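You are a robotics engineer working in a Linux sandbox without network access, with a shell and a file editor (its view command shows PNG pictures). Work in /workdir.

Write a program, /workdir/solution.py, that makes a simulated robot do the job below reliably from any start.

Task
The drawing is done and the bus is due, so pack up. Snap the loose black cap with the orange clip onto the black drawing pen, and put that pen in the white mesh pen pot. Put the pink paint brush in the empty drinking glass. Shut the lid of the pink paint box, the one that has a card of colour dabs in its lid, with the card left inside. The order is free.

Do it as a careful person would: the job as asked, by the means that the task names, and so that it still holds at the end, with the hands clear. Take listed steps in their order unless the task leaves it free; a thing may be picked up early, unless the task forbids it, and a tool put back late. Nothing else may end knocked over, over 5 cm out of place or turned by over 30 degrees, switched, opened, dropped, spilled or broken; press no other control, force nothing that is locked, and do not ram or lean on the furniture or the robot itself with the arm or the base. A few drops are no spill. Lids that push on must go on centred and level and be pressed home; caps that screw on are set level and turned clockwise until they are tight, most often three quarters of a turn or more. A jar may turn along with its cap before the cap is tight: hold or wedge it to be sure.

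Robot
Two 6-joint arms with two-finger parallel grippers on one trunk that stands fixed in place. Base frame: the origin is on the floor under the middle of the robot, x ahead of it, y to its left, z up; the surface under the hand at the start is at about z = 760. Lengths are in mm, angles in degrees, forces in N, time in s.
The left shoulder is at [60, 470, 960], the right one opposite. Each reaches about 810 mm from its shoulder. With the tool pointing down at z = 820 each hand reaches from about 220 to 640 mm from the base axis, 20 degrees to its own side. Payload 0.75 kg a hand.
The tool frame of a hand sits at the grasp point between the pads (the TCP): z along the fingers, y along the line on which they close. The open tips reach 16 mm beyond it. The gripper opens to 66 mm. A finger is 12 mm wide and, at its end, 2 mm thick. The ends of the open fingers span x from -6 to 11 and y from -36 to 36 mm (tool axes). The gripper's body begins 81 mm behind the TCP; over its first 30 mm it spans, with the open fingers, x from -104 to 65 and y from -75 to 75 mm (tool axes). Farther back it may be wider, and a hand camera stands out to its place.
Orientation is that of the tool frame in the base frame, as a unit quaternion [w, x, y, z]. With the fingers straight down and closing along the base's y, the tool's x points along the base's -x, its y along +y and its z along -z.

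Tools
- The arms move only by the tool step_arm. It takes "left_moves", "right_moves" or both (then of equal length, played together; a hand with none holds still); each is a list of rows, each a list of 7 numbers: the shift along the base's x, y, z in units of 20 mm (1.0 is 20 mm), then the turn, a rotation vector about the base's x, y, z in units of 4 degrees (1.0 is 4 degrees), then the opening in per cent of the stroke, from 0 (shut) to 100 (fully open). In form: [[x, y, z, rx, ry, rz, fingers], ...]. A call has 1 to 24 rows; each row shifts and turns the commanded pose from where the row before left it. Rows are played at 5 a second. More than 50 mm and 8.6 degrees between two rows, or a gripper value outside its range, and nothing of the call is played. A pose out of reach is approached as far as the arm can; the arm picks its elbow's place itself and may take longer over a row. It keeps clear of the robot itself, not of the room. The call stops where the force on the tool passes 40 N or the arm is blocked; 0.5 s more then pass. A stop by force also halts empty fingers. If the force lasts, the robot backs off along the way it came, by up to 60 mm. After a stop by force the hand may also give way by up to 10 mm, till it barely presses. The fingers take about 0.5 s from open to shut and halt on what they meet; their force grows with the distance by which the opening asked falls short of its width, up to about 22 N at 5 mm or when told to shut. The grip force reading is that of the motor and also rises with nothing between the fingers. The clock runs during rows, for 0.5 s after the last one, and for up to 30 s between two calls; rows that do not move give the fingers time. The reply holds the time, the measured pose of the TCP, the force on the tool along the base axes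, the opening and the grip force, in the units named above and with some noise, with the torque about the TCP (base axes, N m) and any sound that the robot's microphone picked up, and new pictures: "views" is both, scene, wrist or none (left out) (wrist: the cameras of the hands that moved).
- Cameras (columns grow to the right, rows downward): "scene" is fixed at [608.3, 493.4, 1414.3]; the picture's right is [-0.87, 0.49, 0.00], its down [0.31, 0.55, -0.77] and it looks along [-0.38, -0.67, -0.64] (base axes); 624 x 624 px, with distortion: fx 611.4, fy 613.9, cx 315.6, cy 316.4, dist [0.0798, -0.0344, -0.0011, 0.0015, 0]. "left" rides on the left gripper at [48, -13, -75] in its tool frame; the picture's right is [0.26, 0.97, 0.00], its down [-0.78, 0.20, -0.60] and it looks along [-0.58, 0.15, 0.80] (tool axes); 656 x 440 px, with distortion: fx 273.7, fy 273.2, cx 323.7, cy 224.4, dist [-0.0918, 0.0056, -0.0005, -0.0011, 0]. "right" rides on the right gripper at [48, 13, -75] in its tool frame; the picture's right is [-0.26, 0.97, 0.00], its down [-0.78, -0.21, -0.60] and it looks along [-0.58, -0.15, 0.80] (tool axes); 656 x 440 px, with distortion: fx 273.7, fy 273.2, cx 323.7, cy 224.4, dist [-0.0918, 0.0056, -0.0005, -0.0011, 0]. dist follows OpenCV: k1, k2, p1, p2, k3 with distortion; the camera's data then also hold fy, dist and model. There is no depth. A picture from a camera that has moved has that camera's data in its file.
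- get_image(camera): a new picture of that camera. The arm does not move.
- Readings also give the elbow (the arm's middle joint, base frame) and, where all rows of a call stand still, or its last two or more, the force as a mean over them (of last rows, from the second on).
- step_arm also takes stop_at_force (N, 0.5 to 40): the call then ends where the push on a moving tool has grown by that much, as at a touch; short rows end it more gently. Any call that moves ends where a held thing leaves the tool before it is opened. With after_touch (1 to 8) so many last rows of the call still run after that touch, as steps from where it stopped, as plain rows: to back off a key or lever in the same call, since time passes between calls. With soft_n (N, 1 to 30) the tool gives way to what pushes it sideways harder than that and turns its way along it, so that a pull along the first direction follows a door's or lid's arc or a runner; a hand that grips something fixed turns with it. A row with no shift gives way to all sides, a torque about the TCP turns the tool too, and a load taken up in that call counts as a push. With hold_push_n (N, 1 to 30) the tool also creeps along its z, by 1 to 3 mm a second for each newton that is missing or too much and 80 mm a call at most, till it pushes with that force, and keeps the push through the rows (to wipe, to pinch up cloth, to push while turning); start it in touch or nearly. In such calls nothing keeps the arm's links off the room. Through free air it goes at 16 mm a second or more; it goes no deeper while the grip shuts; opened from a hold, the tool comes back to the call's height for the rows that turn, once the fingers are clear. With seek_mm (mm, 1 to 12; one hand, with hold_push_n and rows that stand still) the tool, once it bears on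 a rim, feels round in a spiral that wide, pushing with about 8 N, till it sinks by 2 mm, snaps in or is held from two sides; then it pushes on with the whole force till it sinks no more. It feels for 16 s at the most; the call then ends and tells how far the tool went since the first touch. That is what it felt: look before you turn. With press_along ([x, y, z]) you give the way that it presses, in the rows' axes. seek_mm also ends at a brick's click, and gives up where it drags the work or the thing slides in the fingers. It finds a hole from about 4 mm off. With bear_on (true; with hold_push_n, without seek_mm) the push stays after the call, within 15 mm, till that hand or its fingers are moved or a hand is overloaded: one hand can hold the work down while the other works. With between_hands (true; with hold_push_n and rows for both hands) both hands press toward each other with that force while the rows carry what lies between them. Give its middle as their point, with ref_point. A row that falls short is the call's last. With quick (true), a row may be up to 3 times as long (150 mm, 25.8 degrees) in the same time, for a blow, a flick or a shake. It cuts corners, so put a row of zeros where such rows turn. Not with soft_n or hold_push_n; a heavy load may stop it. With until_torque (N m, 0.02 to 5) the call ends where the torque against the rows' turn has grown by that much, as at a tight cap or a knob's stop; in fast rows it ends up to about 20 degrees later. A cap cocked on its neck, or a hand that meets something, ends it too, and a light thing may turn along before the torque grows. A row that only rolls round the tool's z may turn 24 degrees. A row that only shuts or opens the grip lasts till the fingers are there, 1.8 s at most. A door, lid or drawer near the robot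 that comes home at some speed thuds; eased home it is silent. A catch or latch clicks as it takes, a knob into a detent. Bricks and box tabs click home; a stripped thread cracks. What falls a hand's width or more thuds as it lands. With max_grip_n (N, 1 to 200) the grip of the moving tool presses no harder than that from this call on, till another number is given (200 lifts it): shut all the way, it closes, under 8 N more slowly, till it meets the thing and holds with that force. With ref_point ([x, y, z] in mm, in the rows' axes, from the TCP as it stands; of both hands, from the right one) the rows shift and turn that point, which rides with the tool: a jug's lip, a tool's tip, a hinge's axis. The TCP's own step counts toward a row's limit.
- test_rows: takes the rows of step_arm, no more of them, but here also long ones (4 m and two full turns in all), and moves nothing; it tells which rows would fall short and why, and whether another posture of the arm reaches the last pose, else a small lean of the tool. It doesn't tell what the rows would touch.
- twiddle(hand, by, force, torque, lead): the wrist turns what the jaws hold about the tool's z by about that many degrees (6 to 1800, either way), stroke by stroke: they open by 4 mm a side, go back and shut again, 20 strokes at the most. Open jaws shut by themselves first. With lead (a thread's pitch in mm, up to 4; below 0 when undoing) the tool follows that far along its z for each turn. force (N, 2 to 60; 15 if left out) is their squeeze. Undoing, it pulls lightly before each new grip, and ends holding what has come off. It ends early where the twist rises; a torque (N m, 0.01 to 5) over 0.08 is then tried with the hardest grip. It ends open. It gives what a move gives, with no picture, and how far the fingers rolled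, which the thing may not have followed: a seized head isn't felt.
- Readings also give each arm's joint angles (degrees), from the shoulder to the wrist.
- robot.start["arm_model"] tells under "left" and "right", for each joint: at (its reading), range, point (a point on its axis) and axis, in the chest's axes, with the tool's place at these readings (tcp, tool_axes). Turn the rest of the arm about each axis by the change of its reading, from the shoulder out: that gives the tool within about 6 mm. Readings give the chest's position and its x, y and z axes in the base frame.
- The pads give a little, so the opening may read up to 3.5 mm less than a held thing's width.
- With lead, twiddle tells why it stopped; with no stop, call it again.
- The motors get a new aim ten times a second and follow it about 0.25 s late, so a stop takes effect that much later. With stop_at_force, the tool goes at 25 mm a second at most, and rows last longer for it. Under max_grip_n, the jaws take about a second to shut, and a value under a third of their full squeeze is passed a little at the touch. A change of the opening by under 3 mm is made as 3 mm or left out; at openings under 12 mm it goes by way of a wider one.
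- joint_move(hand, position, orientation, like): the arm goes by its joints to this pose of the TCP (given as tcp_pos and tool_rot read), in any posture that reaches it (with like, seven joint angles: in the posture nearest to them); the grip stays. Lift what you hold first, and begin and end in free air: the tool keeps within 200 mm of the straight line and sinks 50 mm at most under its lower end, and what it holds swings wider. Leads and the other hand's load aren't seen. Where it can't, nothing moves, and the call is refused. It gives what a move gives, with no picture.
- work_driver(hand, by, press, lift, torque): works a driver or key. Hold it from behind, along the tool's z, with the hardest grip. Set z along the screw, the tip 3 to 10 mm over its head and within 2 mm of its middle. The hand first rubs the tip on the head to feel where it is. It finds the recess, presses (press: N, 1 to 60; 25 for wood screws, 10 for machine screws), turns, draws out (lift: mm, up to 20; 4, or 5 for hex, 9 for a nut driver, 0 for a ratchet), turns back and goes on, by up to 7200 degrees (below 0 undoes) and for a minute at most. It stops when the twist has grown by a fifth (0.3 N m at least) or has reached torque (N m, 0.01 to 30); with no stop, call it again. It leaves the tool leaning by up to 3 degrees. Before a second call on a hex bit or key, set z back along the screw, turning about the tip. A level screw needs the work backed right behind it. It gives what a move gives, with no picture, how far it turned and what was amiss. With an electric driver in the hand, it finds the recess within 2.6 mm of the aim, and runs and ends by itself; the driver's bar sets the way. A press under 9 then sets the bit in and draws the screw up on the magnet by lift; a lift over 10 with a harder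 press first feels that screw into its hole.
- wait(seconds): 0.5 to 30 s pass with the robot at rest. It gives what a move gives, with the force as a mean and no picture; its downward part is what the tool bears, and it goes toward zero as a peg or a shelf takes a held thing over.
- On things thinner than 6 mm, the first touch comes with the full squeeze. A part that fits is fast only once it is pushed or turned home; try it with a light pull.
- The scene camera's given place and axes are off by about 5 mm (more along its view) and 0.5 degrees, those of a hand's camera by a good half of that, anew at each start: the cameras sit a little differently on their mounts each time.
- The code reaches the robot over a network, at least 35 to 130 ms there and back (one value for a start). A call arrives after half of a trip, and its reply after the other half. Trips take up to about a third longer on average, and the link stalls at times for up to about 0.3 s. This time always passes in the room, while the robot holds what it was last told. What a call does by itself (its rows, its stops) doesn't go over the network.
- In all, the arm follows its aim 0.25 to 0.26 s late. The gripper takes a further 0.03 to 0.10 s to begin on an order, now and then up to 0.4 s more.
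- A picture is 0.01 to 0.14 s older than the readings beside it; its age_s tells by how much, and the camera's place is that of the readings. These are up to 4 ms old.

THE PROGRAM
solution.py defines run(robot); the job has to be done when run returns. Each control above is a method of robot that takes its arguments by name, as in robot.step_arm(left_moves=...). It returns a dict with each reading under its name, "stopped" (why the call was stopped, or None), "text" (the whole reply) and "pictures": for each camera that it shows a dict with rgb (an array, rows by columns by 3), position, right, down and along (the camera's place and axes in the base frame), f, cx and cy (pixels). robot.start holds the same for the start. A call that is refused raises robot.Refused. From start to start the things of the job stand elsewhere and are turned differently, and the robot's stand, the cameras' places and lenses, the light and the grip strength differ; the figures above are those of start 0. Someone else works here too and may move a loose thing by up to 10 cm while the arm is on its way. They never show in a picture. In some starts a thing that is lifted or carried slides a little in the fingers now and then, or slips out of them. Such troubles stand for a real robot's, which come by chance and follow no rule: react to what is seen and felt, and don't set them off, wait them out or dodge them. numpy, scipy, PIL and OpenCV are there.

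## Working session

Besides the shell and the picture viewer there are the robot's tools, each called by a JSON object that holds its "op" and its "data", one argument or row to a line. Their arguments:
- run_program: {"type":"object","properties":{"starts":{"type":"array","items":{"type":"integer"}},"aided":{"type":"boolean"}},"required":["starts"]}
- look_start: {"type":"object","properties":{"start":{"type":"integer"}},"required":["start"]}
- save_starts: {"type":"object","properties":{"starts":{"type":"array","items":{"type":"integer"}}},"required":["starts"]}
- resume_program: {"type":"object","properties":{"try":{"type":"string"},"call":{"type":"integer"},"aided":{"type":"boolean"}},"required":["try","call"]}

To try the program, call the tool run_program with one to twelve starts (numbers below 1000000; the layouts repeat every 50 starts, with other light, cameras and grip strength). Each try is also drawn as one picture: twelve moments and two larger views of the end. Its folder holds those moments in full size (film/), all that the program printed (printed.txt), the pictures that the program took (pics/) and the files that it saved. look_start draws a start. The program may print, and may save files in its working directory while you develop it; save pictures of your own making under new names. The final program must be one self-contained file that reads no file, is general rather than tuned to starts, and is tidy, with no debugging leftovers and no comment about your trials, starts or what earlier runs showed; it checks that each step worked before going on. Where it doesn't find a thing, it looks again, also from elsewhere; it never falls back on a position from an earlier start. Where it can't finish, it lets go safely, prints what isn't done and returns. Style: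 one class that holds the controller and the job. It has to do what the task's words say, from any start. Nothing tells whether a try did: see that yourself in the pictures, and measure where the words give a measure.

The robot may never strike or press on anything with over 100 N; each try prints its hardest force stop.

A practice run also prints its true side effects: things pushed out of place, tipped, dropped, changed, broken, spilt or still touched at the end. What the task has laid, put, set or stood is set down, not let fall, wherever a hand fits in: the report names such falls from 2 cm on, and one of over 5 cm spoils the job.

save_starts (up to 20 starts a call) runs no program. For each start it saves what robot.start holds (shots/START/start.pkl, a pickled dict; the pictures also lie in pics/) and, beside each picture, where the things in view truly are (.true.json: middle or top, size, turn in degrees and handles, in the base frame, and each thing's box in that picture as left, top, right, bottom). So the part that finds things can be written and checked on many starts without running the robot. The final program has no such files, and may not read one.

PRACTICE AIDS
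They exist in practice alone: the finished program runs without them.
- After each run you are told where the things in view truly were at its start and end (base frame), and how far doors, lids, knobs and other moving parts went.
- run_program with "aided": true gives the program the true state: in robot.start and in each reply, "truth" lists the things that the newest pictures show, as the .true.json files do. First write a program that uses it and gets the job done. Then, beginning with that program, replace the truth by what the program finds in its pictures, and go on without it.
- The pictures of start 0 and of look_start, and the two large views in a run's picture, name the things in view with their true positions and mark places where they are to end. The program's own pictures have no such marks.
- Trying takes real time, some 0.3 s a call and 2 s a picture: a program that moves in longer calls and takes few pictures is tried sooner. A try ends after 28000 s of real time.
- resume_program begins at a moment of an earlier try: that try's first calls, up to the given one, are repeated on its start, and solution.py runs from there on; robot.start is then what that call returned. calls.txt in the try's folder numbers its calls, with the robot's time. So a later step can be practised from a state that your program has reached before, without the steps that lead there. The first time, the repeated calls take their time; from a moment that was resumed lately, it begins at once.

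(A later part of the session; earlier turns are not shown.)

View /workdir/runs/033_start4/film.png

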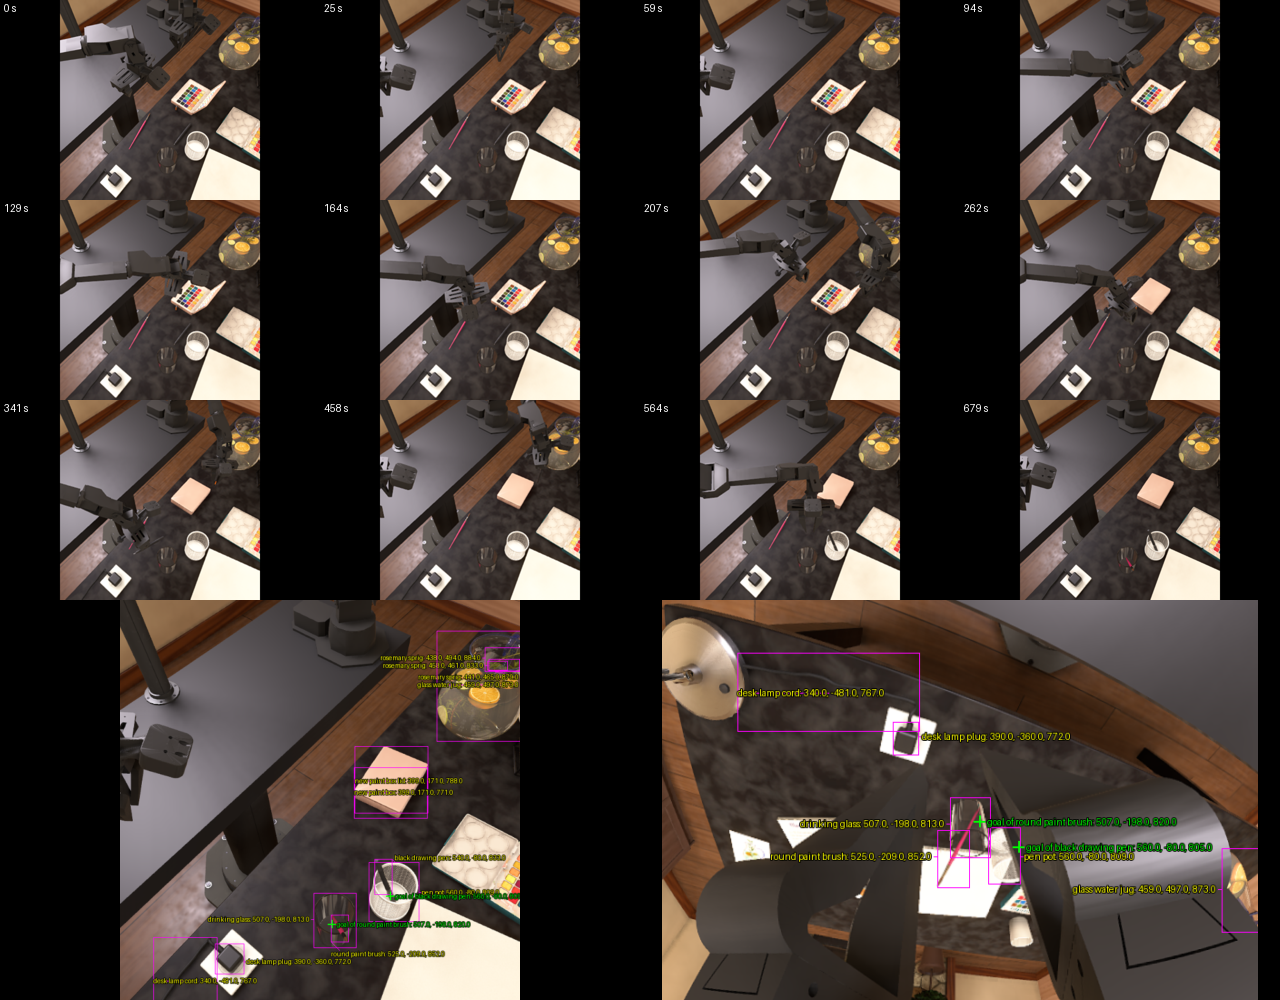

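```bash
cd /workdir; wc -l dev/parts/*.py dev/core.py; cat solution.py
```

```text
   149 dev/parts/00_head.py
   245 dev/parts/10_arm.py
   298 dev/parts/20_move.py
   171 dev/parts/30_cam.py
   185 dev/parts/40_box.py
   340 dev/parts/50_find.py
   220 dev/parts/60_hand.py
   245 dev/parts/70_job.py
  1853 dev/core.py
  3706 total
import sys; sys.path.insert(0,'/workdir/dev')
from trial import *
def run(robot):
    Trial(Spy(robot)).work()
```

```bash
cd /workdir/dev; cat parts/00_head.py parts/10_arm.py
```

```text
"""Packs up after drawing: caps the pen and puts it in the pen pot, stands the
paint brush in the glass and shuts the paint box.

Lengths are in mm and angles in degrees, in the robot's base frame.
"""
import collections
import contextlib
import itertools
from types import SimpleNamespace as Record

import cv2
import numpy as np
from scipy.optimize import least_squares
from scipy.spatial.transform import Rotation

HANDS = ("left", "right")
X, Y, Z = np.eye(3)
TABLE = 760.0
PLATFORM = np.array([190.0, 700.0, 850.0])  # half sizes of the robot's own stand, with a margin
MOVED_BY = 100.0  # how far someone may move a thing
VESSEL_ROOM = 105.0  # kept clear above the table until the pot and the glass are found
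CLUTTER_HEIGHT = 250.0  # kept clear above the table on either side of the work

# Each joint's give (degrees per N m of weight) and friction (degrees, and per N m).
JOINT_GIVE = np.array([0, 0.183, 0.105, 0.49, 0.17, 0])
JOINT_FRICTION = np.array([0.15, 0.53, 0.42, 0.17, 0.22, 0.18])
JOINT_LOAD_FRICTION = np.array([0, 0.086, 0, 0, 0, 0])

# The gripper: full opening, how far the tips reach past the TCP, and spheres
# (x, y, z, radius in tool axes) round one finger (y from its pad) and the body.
STROKE = 66.0
TIP = 16.0
FINGER = np.array([[2, 0, 10, 6], [2, 2, 0, 10], [1, 5, -16, 14], [0, 9, -34, 19],
                   [0, 14, -56, 25]], float)
BODY = np.array([[x, y, -95, 16] for x in (-12, 12) for y in (-62, -31, 0, 31, 62)]
                + [[48, -13, -77, 15], [48, 13, -77, 15], [-75, 0, -118, 37],
                   [-5, 0, -130, 42], [0, 0, -190, 44]], float)
PICK_OPENING = 24.0
RETREAT = 40.0
PAD = np.array([2.3, 0.0, 7.0])  # where a thing is best held
# A finger's outline as cameras see it: z, least and greatest x, and thickness.
FINGER_OUTLINE = ((TIP + 1.5, -5.5, 10.5, 6), (-25, -19, 20, 25), (-45, -26, 26, 42), (-70, -26, 26, 44))

# The paint box, in its own frame: origin on the table under the middle of the
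# body, x towards the hinge.
BOX_HALF = np.array([60.0, 80.0])
BOX_HEIGHT = 22.0
LID_LENGTH = 121.0
LID_THICK = 12.0
PANS = np.array([[-24.7 + 20.6 * row, -61.8 + 18.55 * column, 19.0]
                 for row in range(4) for column in range(7)])
PAN_COLOURS = np.array([list(bytes.fromhex(colour)) for colour in """
    2a201d 312c2c 36241d 69692d 3d2a20 5d7c1f 974721
    2a3226 333790 4db678 2b8788 2d2737 2d6aac 2a616f
    42234a de321f ae351e 76201a 9d223c f43c2b e4282e
    f09b42 ee7046 d8941e f1832d eccf37 f2b32d ebc488""".split()], float)
DABS = np.array([[-33.5 - 20.3 * row, -61.0 + 17.1 * column, 4.5]  # in the lid's frame
                 for row in range(4) for column in range(7)])

# The pot and the glass: outer size, the rim's circle and half width, and the floor's height and radius.
VESSELS = {"pot": Record(radius=41.0, height=98.0, rim=39.0, rim_height=95.0, band=2.5, floor=3.0,
                         foot=36.0),
           "glass": Record(radius=38.0, height=105.0, rim=35.0, rim_height=102.5, band=1.5, floor=10.0,
                           foot=25.0)}

# The slim things, each measured from one end: the pen from its nib, the cap from
# its mouth, the capped pen from the cap's top and the brush from the handle's tip.
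# Each has radii along it, blunt ends, a mark (colour, from, to, off the axis) and
# the score from which a sighting of it counts.
TONE, GLINT, ORANGE, PINK, BLACK, SEEN = range(6)
RODS = {
    "pen": Record(length=127.0, radius=5.0, ends=[1], mark=(GLINT, 2.5, 7.5, 0), sure=0.21,
                  profile=([9, 15, 26, 28, 45, 126], [1.7, 3.8, 3.9, 4.6, 4.9, 4.9])),
    "cap": Record(length=37.0, radius=5.7, ends=[0, 1], mark=(ORANGE, 14, 32, 6.8), sure=0.235,
                  profile=([2, 34], [5.5, 5.5])),
    "capped pen": Record(length=136.5, radius=5.5, ends=[0, 1], mark=(ORANGE, 5, 23, 6.8), sure=0.24,
                         profile=([3, 37, 38, 135], [5.5, 5.5, 4.7, 4.9])),
    "brush": Record(length=190.0, radius=3.8, ends=[0], mark=(PINK, 3, 141, 0), sure=0.45,
                    profile=([2, 120, 144, 180], [1.9, 4.0, 3.1, 2.4]))}
CAP_DEPTH = 27.5  # how far the nib goes into the cap

# The ways to hold each: how far along it, and the angle between it and the
# fingers, which is positive where its first end is on the camera's side.
GRASPS = {"pen": [((52, 58), (66, 88))],
          "cap": [((23, 24), (135, 165)), ((23, 24), (108, 135))],
          "capped pen": [((112, 120), (112, 150)), ((112, 120), (-112, -150)),
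                         ((16, 24), (30, 68)), ((16, 24), (-30, -68))],
          "brush": [((118, 138), (85, 130)), ((118, 138), (-85, -130))]}
# The same for a hand that takes a thing only to pass it on.
PASSING_GRASPS = {"pen": [((98, 108), (80, 125)), ((98, 108), (-80, -125))],
                  "capped pen": [((60, 76), (60, 120)), ((60, 76), (-60, -120))],
                  "brush": [((55, 70), (55, 100)), ((55, 70), (-55, -100))]}
# The same where a thing is hemmed in, to bring it into the open.
ANY_GRASPS = {name: [(alongs, (40, 160)), (alongs, (-40, -160))] for name, alongs in
              (("pen", (30, 118)), ("cap", (12, 30)), ("capped pen", (45, 128)), ("brush", (55, 160)))}


class Trouble(Exception):
    """A step did not work out."""


class Slip(Trouble):
    """A hand has lost what it held."""


def unit(vector):
    return vector / np.linalg.norm(vector)


def turn(axis, angle):
    """The rotation by an angle about a unit axis."""
    x, y, z = axis
    cross = np.array([[0, -z, y], [z, 0, -x], [-y, x, 0]])
    angle = np.radians(angle)
    return np.eye(3) + np.sin(angle) * cross + (1 - np.cos(angle)) * cross @ cross


def rotation(vector):
    return Rotation.from_rotvec(vector, degrees=True).as_matrix()


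def rotation_vector(matrix):
    return Rotation.from_matrix(matrix).as_rotvec(degrees=True)


def heading(angle):
    """The level unit vector that points so many degrees left of ahead."""
    return turn(Z, angle)[:, 0]


def bearing(vector):
    return np.degrees(np.arctan2(vector[1], vector[0]))


def angle_between(a, b):
    return np.degrees(np.arccos(np.clip(unit(a) @ unit(b), -1, 1)))


def frame(z, x):
    """Axes with this z and an x as near as can be to the one given."""
    z = unit(z)
    x = unit(x - z * (x @ z))
    return np.column_stack([x, np.cross(z, x), z])


def blur(image, sigma):
    return cv2.GaussianBlur(np.asarray(image, np.float32), (0, 0), sigma)


class PackUp:
    """The controller and the job."""

    def __init__(self, robot):
        self.robot = robot
        self.state = robot.start
        self.random = np.random.default_rng(0)
        self.arm = {hand: self.describe_arm(hand) for hand in HANDS}
        self.note(robot.start)
        for hand, arm in self.arm.items():
            arm.aim = arm.read + 0.75 * self.lead(hand, arm.read, 0)
        self.box = None
        self.lane = None
        self.vessels = {}
        self.rods = {}  # the slim things that are on the table, as last seen
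        self.homes = {}  # where each was taken from
        self.stood = {}  # the vessel over which each has left a hand
        self.alarms = collections.Counter()  # how often each thing has seemed to have moved
        self.heard = ""

    # ------------------------------------------------------------ kinematics

    def describe_arm(self, hand):
        """An arm's dimensions and the state that its controller keeps."""
        model = self.state["arm_model"][hand]
        point = np.array(model["point"])
        upper = point[3] - point[1]
        picture = self.state["pictures"][hand]
        tcp, axes = self.read_pose(hand)
        return Record(
            side=np.sign(model["axis"][0][2]),
            shoulder=point[1] + self.state["chest position"],
            upper=np.linalg.norm(upper),
            crank=angle_between(upper, Z) - model["at"][1],
            fore=np.linalg.norm(point[5] - point[3]),
            tool=np.linalg.norm(model["tcp"] - point[5]),
            limits=np.delete(np.array(model["range"]), 2, axis=0),
            lens=axes.T @ (picture["position"] - tcp),
            lens_axes=axes.T @ frame(picture["along"], picture["right"]),
            offset=np.zeros(6),     # true minus read joint angles
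            stand=np.eye(3),        # how the arm's base is tilted
            mount=np.zeros(6),      # the camera's shift and turn on its mount
            read=None,              # the joint angles as read
            aim=None,               # the commanded joint angles
            adrift=False,           # whether the robot has changed the command by itself
            way=np.zeros(6),        # the way each joint was last driven
            opening=STROKE,
            load=None,              # the slim thing that it holds, in tool axes
            passing=False)          # whether it holds that only to pass it on

    def chain(self, hand, q, stand=None):
        """Each joint's place and axis, then the TCP's place and axes."""
        arm = self.arm[hand]
        base = (arm.stand if stand is None else stand) @ turn(Z, arm.side * q[0])
        elbow = arm.shoulder + arm.upper * base @ turn(Y, q[1] + arm.crank)[:, 2]
        fore = base @ turn(Y, q[1] + q[2]) @ turn(Z, arm.side * q[3])
        wrist = elbow + arm.fore * fore[:, 2]
        tool = fore @ turn(Y, q[4]) @ turn(Z, arm.side * q[5])
        places = np.array([arm.shoulder, arm.shoulder, elbow, wrist, wrist, wrist])
        axes = np.array([arm.side * base[:, 2], base[:, 1], base[:, 1], arm.side * fore[:, 2],
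                         fore[:, 1], arm.side * tool[:, 2]])
        return places, axes, wrist + arm.tool * tool[:, 2], tool

    def forward(self, hand, q):
        return self.chain(hand, q)[2:]

    def nominal(self, hand, q):
        """The pose that the robot itself reckons for these joint readings."""
        return self.chain(hand, q, np.eye(3))[2:]

    def jacobian(self, hand, q):
        places, axes, tcp, _ = self.chain(hand, q)
        return np.vstack([np.radians(np.cross(axes, tcp - places)).T, axes.T])

    def inverse(self, hand, tcp, axes):
        """Joint angles for a pose, whether or not they are within the limits."""
        arm = self.arm[hand]
        wrist = (tcp - arm.tool * axes[:, 2] - arm.shoulder) @ arm.stand
        span = np.linalg.norm(wrist)
        inner = [np.degrees(np.arccos(np.clip((a * a + span * span - b * b) / (2 * a * span), -1, 1)))
                 for a, b in ((arm.upper, arm.fore), (arm.fore, arm.upper))]
        slope = angle_between(wrist, Z)
        shoulder = slope - inner[0] - arm.crank
        rest = (arm.stand @ turn(Z, bearing(wrist)) @ turn(Y, slope + inner[1])).T @ axes
        return np.array([arm.side * bearing(wrist), shoulder, slope + inner[1] - shoulder,
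                         arm.side * bearing(rest[:, 2]), angle_between(rest[:, 2], Z),
                         arm.side * bearing([-rest[2, 0], rest[2, 1]])])

    def joint_margin(self, hand, q):
        """Degrees left to the nearest limit, stretched elbow or straight wrist."""
        arm = self.arm[hand]
        low, high = arm.limits.T + [[4], [-4]]
        low[2] = arm.crank + 19
        low[4] = 14
        return min((q - low).min(), (high - q).min())

    def read_pose(self, hand):
        w, x, y, z = self.state[hand + "_tool_rot"]
        return np.array(self.state[hand + "_tcp_pos"]), Rotation.from_quat([x, y, z, w]).as_matrix()

    def motor_joints(self, hand):
        """The joint readings, refined by the finer reading of the tool's pose."""
        q = np.delete(self.state[hand + "_joint angles"], 2)
        tcp, axes = self.nominal(hand, q)
        read_tcp, read_axes = self.read_pose(hand)
        weight = np.array([0.6, 0.6, 0.6, 1, 1, 1])
        miss = np.r_[read_tcp - tcp, rotation_vector(read_axes @ axes.T)]
        system = np.vstack([weight[:, None] * self.jacobian(hand, q), np.eye(6)])
        return q + np.linalg.lstsq(system, np.r_[weight * miss, np.zeros(6)], rcond=None)[0]

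    def note(self, reply):
        """Takes in the readings of a reply."""
        self.state = reply
        for hand, arm in self.arm.items():
            arm.read = self.motor_joints(hand)

    def joints(self, hand):
        return self.arm[hand].read + self.arm[hand].offset

    def pose(self, hand):
        return self.forward(hand, self.joints(hand))

    def held(self, hand):
        """A hand's load as it lies in the base frame."""
        load = self.arm[hand].load
        tcp, axes = self.pose(hand)
        return Record(name=load.name, end=tcp + axes @ load.end, axes=axes @ load.axes)

    @staticmethod
    def as_load(rod, tcp, axes):
        """A slim thing in the axes of a tool that has shut on it, and so centred it."""
        local = axes.T @ rod.axes
        return Record(name=rod.name, end=axes.T @ (rod.end - tcp) * [1, 0, 1],
                      axes=frame(local[:, 2] * [1, 0, 1], local[:, 0]))

    @staticmethod
    def carrying(load, end, axis, closing):
        """The tool pose that has a load's end at a place and its axis and the fingers' closing along these."""
        axes = frame(axis, closing) @ frame(load.axes[:, 2], Y).T
        return end - axes @ load.end, axes

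    @staticmethod
    def middle(rod):
        return rod.end + rod.axes[:, 2] * RODS[rod.name].length / 2

    # ------------------------------------------------------------- clearance

    def hand_spheres(self, opening):
        """Spheres round the gripper, in tool axes; the fingers' come first."""
        finger = FINGER + [0, opening / 2, 0, 0]
        return np.vstack([finger, finger * [1, -1, 1, 1], BODY])

    @staticmethod
    def rod_spheres(rod):
        kind = RODS[rod.name]
        along = np.linspace(kind.radius, kind.length - kind.radius, 16)[:, None]
        return np.c_[rod.end + along * rod.axes[:, 2], np.full(16, kind.radius)]

    @staticmethod
    def rod_distance(rod, points):
        """How far points are from the axis of a slim thing."""
        along = np.clip((points - rod.end) @ rod.axes[:, 2], 0, RODS[rod.name].length)
        return np.linalg.norm(points - rod.end - along[..., None] * rod.axes[:, 2], axis=-1)

    def spheres(self, hand, q, opening=None, loaded=True):
        """Spheres round the gripper, the forearm and the load, which may have swivelled a little."""
        arm = self.arm[hand]
        places, _, tcp, axes = self.chain(hand, q)
        forearm = places[2] + np.linspace(0, 0.8, 5)[:, None] * (places[3] - places[2])
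        local = [self.hand_spheres(arm.opening if opening is None else opening),
                 np.c_[(forearm - tcp) @ axes, np.full(5, 40)]]
        if loaded and arm.load:
            local.append(self.rod_spheres(arm.load))
            local[-1][:, 3] += 0.05 * np.linalg.norm(local[-1][:, :3], axis=1)
        local = np.vstack(local)
        return np.c_[tcp + local[:, :3] @ axes.T, local[:, 3]]

    def room_gap(self, spheres, ignore=()):
        """Each sphere's distance from the nearest thing that stands on the table."""
        points = spheres[:, :3]
        gaps = [points[:, 2] - TABLE - VESSEL_ROOM] if len(self.vessels) < len(VESSELS) else []

        def block(local, half):
            outside = np.abs(local) - half
            return np.linalg.norm(np.maximum(outside, 0), axis=1) + np.minimum(outside.max(1), 0)

        for name, vessel in self.vessels.items():
            if name not in ignore:
                local = np.c_[np.linalg.norm(points[:, :2] - vessel.place[:2], axis=1), points[:, 2] - TABLE]
                length = max((RODS[rod].length for rod in self.stood if self.stood[rod] == name), default=0)
                size = np.array([VESSELS[name].radius, VESSELS[name].height])
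                gaps.append(block(local, size + max(length - 110, 0) * np.array([0.5, 1])))
        for name, rod in self.rods.items():
            if name not in ignore:
                gaps.append(self.rod_distance(rod, points) - RODS[name].radius)
        gaps.append(block(points, PLATFORM))
        if self.lane:
            for wall, side in ((self.lane.left, 1), (self.lane.right, -1)):
                middle = [self.lane.front + 1000, wall + 1000 * side, TABLE]
                gaps.append(block(points - middle, [1000, 1000, CLUTTER_HEIGHT]))
        if self.box and "box" not in ignore:
            local = (points - self.box.place) @ turn(Z, self.box.yaw)
            gaps.append(block(local, [*BOX_HALF, BOX_HEIGHT]))
            hinge, axes = self.lid_frame(self.box, self.box.lid)
            half = np.array([LID_LENGTH / 2, BOX_HALF[1], LID_THICK / 2])
            gaps.append(block((points - hinge) @ axes - half * [-1, 0, 1], half))
        return np.min(gaps, axis=0) - spheres[:, 3]

    def berth(self, spheres):
        """How far spheres keep from wherever someone might move the vessels."""
        gaps = [np.maximum(np.linalg.norm(spheres[:, :2] - vessel.place[:2], axis=1) - VESSELS[name].radius - MOVED_BY,
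                           spheres[:, 2] - TABLE - VESSELS[name].height) - spheres[:, 3]
                for name, vessel in self.vessels.items()]
        return np.min(gaps, initial=MOVED_BY)

    def clearance(self, hand, q, opening=None, ignore=()):
        """The least distance from an arm to the things, the table and the other arm.

        Things, the "table", the other "arm" and the "load" may be ignored; even
        so the gripper's body stays above whatever low clutter lies on the table.
        """
        own = self.spheres(hand, q, opening, "load" not in ignore)
        height = own[:, 2] - own[:, 3] - TABLE
        gaps = [self.room_gap(own, ignore).min(), height[2 * len(FINGER):][:len(BODY)].min() - 22]
        if "table" not in ignore:
            gaps.append(height.min() - 10)
        if "arm" not in ignore:
            gaps.append(self.sphere_gap(own, self.spheres(self.other(hand), self.joints(self.other(hand)))))
        return min(gaps)

    @staticmethod
    def sphere_gap(a, b):
        apart = np.linalg.norm(a[:, None, :3] - b[None, :, :3], axis=2)
        return (apart - a[:, None, 3] - b[None, :, 3]).min()

    @staticmethod
    def other(hand):
        return HANDS[1 - HANDS.index(hand)]

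    @staticmethod
    def lid_frame(box, angle):
        """The hinge's middle and the lid's axes: it runs along -x, z is its outside."""
        axes = turn(Z, box.yaw)
        return box.place + axes @ [BOX_HALF[0], 0, BOX_HEIGHT], axes @ turn(Y, angle)
```

```bash
cd /workdir/dev; cat parts/20_move.py
```

```text
    # ---------------------------------------------------------------- motion

    def slack(self, hand, q):
        """How far each joint sags under its command, and how far friction lets it trail."""
        places, axes, _, tool = self.chain(hand, q)
        weights = np.array([0.0181 * (places[2] - places[0]), 0.0131 * (places[3] - places[2]), tool[:, 2]])
        borne = np.array([weights[first:].sum(0) for first in (0, 0, 1, 2, 2, 2)])
        torque = (axes * np.cross(borne, Z)).sum(1)
        return -JOINT_GIVE * torque, JOINT_FRICTION + JOINT_LOAD_FRICTION * abs(torque)

    def lead(self, hand, q, way):
        """How far the command must be ahead of joints that slide this way (1, -1 or 0 for at rest)."""
        sag, trail = self.slack(hand, q)
        return way * trail - sag

    def neutral(self, hand):
        """The command under which an arm's joints neither pull nor push."""
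        return self.arm[hand].read + self.lead(hand, self.arm[hand].read, 0)

    def command(self, hand, aims, **options):
        """Sends rows that take the commanded joint angles through this list."""
        arm = self.arm[hand]
        poses = [self.nominal(hand, q) for q in [arm.aim, *aims]]
        rows = np.array([[*((tcp - tcp0) / 20), *(rotation_vector(axes @ axes0.T) / 4), 100 * arm.opening / STROKE]
                         for (tcp0, axes0), (tcp, axes) in zip(poses, poses[1:])]).tolist()
        arm.aim = aims[-1]
        for first in range(0, len(rows), 24):
            self.note(self.robot.step_arm(**{hand + "_moves": rows[first:first + 24]}, **options))
            self.heard += " ".join(line for line in self.state["text"].splitlines() if "heard" in line)
            halted = self.state["stopped"] or "out of reach" in self.state["text"]
            if halted or "hold_push_n" in options:
                arm.aim, arm.way, arm.adrift = self.neutral(hand), np.zeros(6), True
                self.arm[self.other(hand)].adrift |= bool(halted)
            self.check_loads()
            if halted:
                return False
        return True

    def check_loads(self):
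        for hand, arm in self.arm.items():
            if arm.load and self.state[hand + "_grip_width"] < 2:
                raise Slip("the %s slipped out of the %s hand" % (self.write_off(hand), hand))

    def write_off(self, hand):
        """Takes a hand's load to be on the table below it from now on; gives its name."""
        rod, self.arm[hand].load = self.held(hand), None
        kind = RODS[rod.name]
        below = self.middle(rod) * [1, 1, 0] + TABLE * Z
        if rod.name == "cap" and rod.axes[2, 2] > 0.7:
            end, axes = below, frame(Z, rod.axes[:, 0])
        else:
            axes = frame(heading(bearing(rod.axes[:, 2])), Z)
            end = below + kind.radius * Z - axes[:, 2] * kind.length / 2
        self.rods[rod.name] = Record(name=rod.name, end=end, axes=axes, score=0, sure=False)
        for name, vessel in self.vessels.items():
            if np.linalg.norm(below - vessel.place) < VESSELS[name].radius:
                self.stood[rod.name] = name
        return rod.name

    def follow(self, hand, path, **options):
        """Drives an arm along a list of true joint angles, making up for sag and friction.

        A joint that only goes on a little keeps the lead that it has.
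        """
        arm = self.arm[hand]
        if arm.adrift:
            self.relax(hand)
        last = first = self.joints(hand)
        kept = arm.aim - (last - arm.offset) - self.lead(hand, last, arm.way)
        aims = [arm.aim]
        for q in path:
            way = np.where(abs(q - last) > 0.02, np.sign(q - last), arm.way)
            kept *= (way == arm.way) & (abs(q - first) < 0.6)
            arm.way, last = way, q
            goal = q - arm.offset + self.lead(hand, q, way) + kept
            aims += list(np.linspace(aims[-1], goal, self.row_count(hand, aims[-1], goal, 45, 8) + 1)[1:])
        return self.command(hand, aims[1:], **options)

    def row_count(self, hand, start, end, shift, twist):
        """How many rows of at most this shift and twist lie between two postures."""
        (tcp0, axes0), (tcp, axes) = self.forward(hand, start), self.forward(hand, end)
        return int(np.ceil(max(np.linalg.norm(tcp - tcp0) / shift,
                               np.linalg.norm(rotation_vector(axes @ axes0.T)) / twist, 1e-6)))

    def sweep(self, hand, start, end):
        """An eased path in joint space. A stretched elbow goes slowly, since its
        friction would else read as a blow on the tool."""
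        marks = np.linspace(start, end, 9)
        pace = []
        for a, b in zip(marks, marks[1:]):
            elbow_step = np.interp(min(a[2], b[2]), [30, 70], [1.2, 7])
            pace.append(max(self.row_count(hand, a, b, 3, 0.65) / 10, abs(b[2] - a[2]) / elbow_step))
        count = int(sum(pace)) + 3
        speed = np.minimum(np.minimum(np.arange(count), np.arange(count)[::-1]) + 1, 3)
        parts = np.interp(np.cumsum(speed) / speed.sum(), np.cumsum([0, *pace]) / sum(pace), np.linspace(0, 1, 9))
        return list(start + parts[:, None] * (end - start))

    def line(self, hand, start, end, step=10.0):
        """Joint angles along the straight line between two poses; None if out of reach."""
        shift, twist = end[0] - start[0], rotation_vector(end[1] @ start[1].T)
        count = int(max(np.linalg.norm(shift) / step, np.linalg.norm(twist) / 4)) + 1
        path = np.array([self.inverse(hand, start[0] + part * shift, rotation(part * twist) @ start[1])
                         for part in np.linspace(0, 1, count + 1)])
        if abs(np.diff(path, axis=0)).max() > 25 or min(self.joint_margin(hand, q) for q in path[1:]) < -3:
            return None
        return list(path[1:])

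    def settle(self, hand, goal, tolerance=1.0, point=TIP * Z):
        """Nudges an arm until a point of its tool is where these joint angles would put it.

        The big joints move in jerks, so they are left alone once they are
        near, and the wrist takes up the rest across the fingers.
        """
        tcp, axes = self.forward(hand, goal)
        weight = np.zeros((6, 6))
        weight[:3, :3] = np.diag([1, 1, 0.4]) @ axes.T
        weight[:3, 3:] = weight[:3, :3] @ np.radians(np.cross(np.eye(3), axes @ point)).T
        weight[3:, 3:] = 0.3 * np.eye(3)
        tries = np.zeros(6)
        for _ in range(5):
            q = self.joints(hand)
            now, now_axes = self.forward(hand, q)
            miss = weight @ np.r_[tcp - now, rotation_vector(axes @ now_axes.T)]
            if np.linalg.norm(miss) < tolerance:
                return
            jacobian = weight @ self.jacobian(hand, q)
            best = None
            for big in ([], [0], [1], [2], [0, 1], [0, 2], [1, 2], [0, 1, 2]):
                used = big + [3, 4, 5]
                step = np.zeros(6)
                step[used] = np.linalg.lstsq(jacobian[:, used], miss, rcond=None)[0]
                back = step * self.arm[hand].way < 0
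                cost = np.linalg.norm(miss - jacobian @ step) + (0.15 + 0.25 * back)[big].sum()
                if best is None or cost < best[0]:
                    best = cost, step
            step = 0.85 * best[1] * (abs(best[1]) > 0.05)
            if not self.follow(hand, [q + step * (1 + 0.6 * tries)]):
                return
            stuck = abs(self.joints(hand) - q) < 0.3 * abs(step)
            tries = stuck * np.minimum(tries + 1, 2)

    def glide(self, hand, tcp, axes=None, step=10.0, tolerance=None, **options):
        """Moves the tool in a straight line."""
        start = self.pose(hand)
        path = self.line(hand, start, (tcp, start[1] if axes is None else axes), step)
        if path is None:
            raise Trouble("a straight move is out of reach")
        done = self.follow(hand, path, **options)
        if done and tolerance:
            self.settle(hand, path[-1], tolerance)
        return done

    def route(self, hand, goal, roundabout=False):
        """The roomiest of some ways to these joint angles; None if none is clear. A load stays above the table."""
        start = self.joints(hand)
        loaded = bool(self.arm[hand].load)

        def gaps(q):
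            room = self.clearance(hand, q)
            if loaded:
                room = min(room, self.forward(hand, q)[0][0] - self.lane.front + 55)
            return np.array([room, self.berth(self.spheres(hand, q))])

        def shortfall(q):
            """Near a tight start or goal, less room has to do."""
            wanted = np.minimum((end_gaps + abs(ends - q).max(1)[:, None] * [0.4, 2]).min(0), [35, 10])
            room = gaps(q)
            return np.maximum(wanted - room, 0) @ [1, 0.15] if room[0] >= min(10, wanted[0]) else np.inf

        def raised(q, lift):
            tcp, axes = self.forward(hand, q)
            back = unit((self.arm[hand].shoulder - tcp) * [1, 1, 0])
            return self.inverse(hand, tcp + lift * (Z + 0.4 * back), axes)

        def detour(scatter):
            middle = raised((start + goal) / 2, self.random.uniform(0, 200)) + self.random.normal(0, scatter, 6)
            up, down = self.random.uniform(20, 120, 2)
            return [middle] if self.random.random() < 0.4 else [raised(start, up), middle, raised(goal, down)]

        ends = np.array([start, goal])
        end_gaps = np.array([gaps(start), gaps(goal)]) - 3
        lifts = (0, 50), (50, 0), (30, 80), (80, 30), (90, 90), (160, 160), (240, 240)
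        routes = [] if roundabout else [[]] + [[raised(start, up), raised(goal, down)] for up, down in lifts]
        best, least = None, np.inf
        for index, marks in enumerate(itertools.chain(routes, map(detour, np.linspace(12, 40, 800)))):
            if best and index > 100:
                break
            if all(self.joint_margin(hand, q) > 0 for q in marks):
                marks = [start, *marks, goal]
                path = [q for a, b in zip(marks, marks[1:]) for q in self.sweep(hand, a, b)]
                worst = 0
                for q in self.random.permutation(path + [(a + b) / 2 for a, b in zip(path, path[1:]) if loaded]):
                    worst = max(worst, shortfall(q))
                    if worst + len(path) / 5 >= least:
                        break
                else:
                    best, least = path, worst + len(path) / 5
                    if worst < 2:
                        break
        return best

    def travel(self, hand, goal, tolerance=None):
        """Takes an arm to these joint angles. A stop on the way may be mere friction, so it tries again."""
        for attempt in range(3):
            path = self.route(hand, goal, attempt == 2)
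            if not path:
                raise Trouble("no clear way for the %s arm" % hand)
            if self.follow(hand, path):
                return self.settle(hand, goal, tolerance) if tolerance else None
        raise Trouble("the %s arm was stopped on its way" % hand)

    def press(self, hand, force):
        """Leans on what the tool touches with about this force, without pushing it sideways."""
        arm = self.arm[hand]
        q = self.joints(hand)
        torque = np.degrees(force @ self.jacobian(hand, q)[:3]) / 1000
        arm.way = np.clip(torque, -1, 1)
        goal = q - arm.offset + self.lead(hand, q, arm.way) + 0.65 * JOINT_GIVE * torque
        return self.command(hand, np.linspace(arm.aim, goal, self.row_count(hand, arm.aim, goal, 3, 3) + 1)[1:])

    def relax(self, hand):
        """Takes the strain off an arm. A command that is adrift is given anew as a whole pose."""
        arm = self.arm[hand]
        goal, arm.way = self.neutral(hand), np.zeros(6)
        if arm.adrift:
            tcp, axes = self.nominal(hand, goal)
            with contextlib.suppress(self.robot.Refused):
                self.note(self.robot.joint_move(
                    hand=hand, position=tcp.tolist(), like=list(self.state[hand + "_joint angles"]),
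                    orientation=np.roll(Rotation.from_matrix(axes).as_quat(), 1).tolist()))
                arm.aim, arm.adrift = goal, bool(self.state["stopped"])
        else:
            self.command(hand, np.linspace(arm.aim, goal, self.row_count(hand, arm.aim, goal, 20, 6) + 1)[1:])

    def grip(self, hand, opening, **options):
        """Sets the fingers; gives the width that they come to."""
        arm = self.arm[hand]
        arm.opening = opening
        self.command(hand, [arm.aim], **options)
        return self.state[hand + "_grip_width"]

    def park(self, hand):
        arm = self.arm[hand]
        place = arm.shoulder + [190, 150 * arm.side, 150]
        q = self.inverse(hand, place, frame(-Z, -heading(35 * arm.side)))
        if abs(q - self.joints(hand)).max() > 5:
            self.travel(hand, q)

    def make_way(self, hand, point):
        """Takes a hand away from where the other is to work; a load stays low over the table."""
        if not self.arm[hand].load:
            return self.park(hand)
        tcp, axes = self.pose(hand)

        def rate(x, y, z, yaw):
            place = np.array([x, y, z])
            plan = self.ease(hand, [(place, turn(Z, yaw) @ axes)], needed=20)
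            if plan:
                apart = np.linalg.norm(self.spheres(hand, plan.postures[0])[:, :2] - point[:2], axis=1).min()
                plan.score += min(apart, 190) / 2 - z / 10 - abs(plan.postures[0] - self.joints(hand)).max() / 6
            return plan

        sideways = sorted(point[1] - self.arm[hand].side * np.array([80, 330]))
        plan = self.best_of(rate, [self.lane.front, sideways[0], TABLE + 50, -60],
                            [self.lane.front + 130, sideways[1], TABLE + 280, 60], 500)
        if plan:
            self.travel(hand, plan.postures[0])

    # -------------------------------------------------------------- planning

    def best_of(self, rate, low, high, count=1200):
        """A random search for the values to which rate() gives the plan of the highest score."""
        low, high = np.array([low, high], float)
        best = None
        for index in range(3 * count):
            values = self.random.uniform(low, high)
            if best and index > 0.6 * count:
                values = np.clip(best.values + 0.2 * (values - (low + high) / 2), low, high)
            plan = rate(*values)
            if plan and (not best or plan.score > best.score):
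                best, plan.values = plan, values
            if best and index > count and (index - count) % (count // 3) == 0:
                break
        return best

    def ease(self, hand, poses, opening=None, ignore=(), needed=3):
        """A plan for a run of tool poses, scored by how far it keeps from limits and things; None if too near."""
        postures = [self.inverse(hand, *pose) for pose in poses]
        margin = min(self.joint_margin(hand, q) for q in postures)
        if margin < 4 or abs(np.diff(postures, axis=0)).max(initial=0) > 50:
            return None
        gap = min(self.clearance(hand, q, opening, ignore) for q in postures)
        if gap < needed:
            return None
        berth = min(self.berth(self.spheres(hand, q, opening)) for q in postures)
        return Record(hand=hand, poses=poses, postures=postures,
                      score=min(margin, 22) + min(gap, 18) + min(berth, 0) / 15)
```

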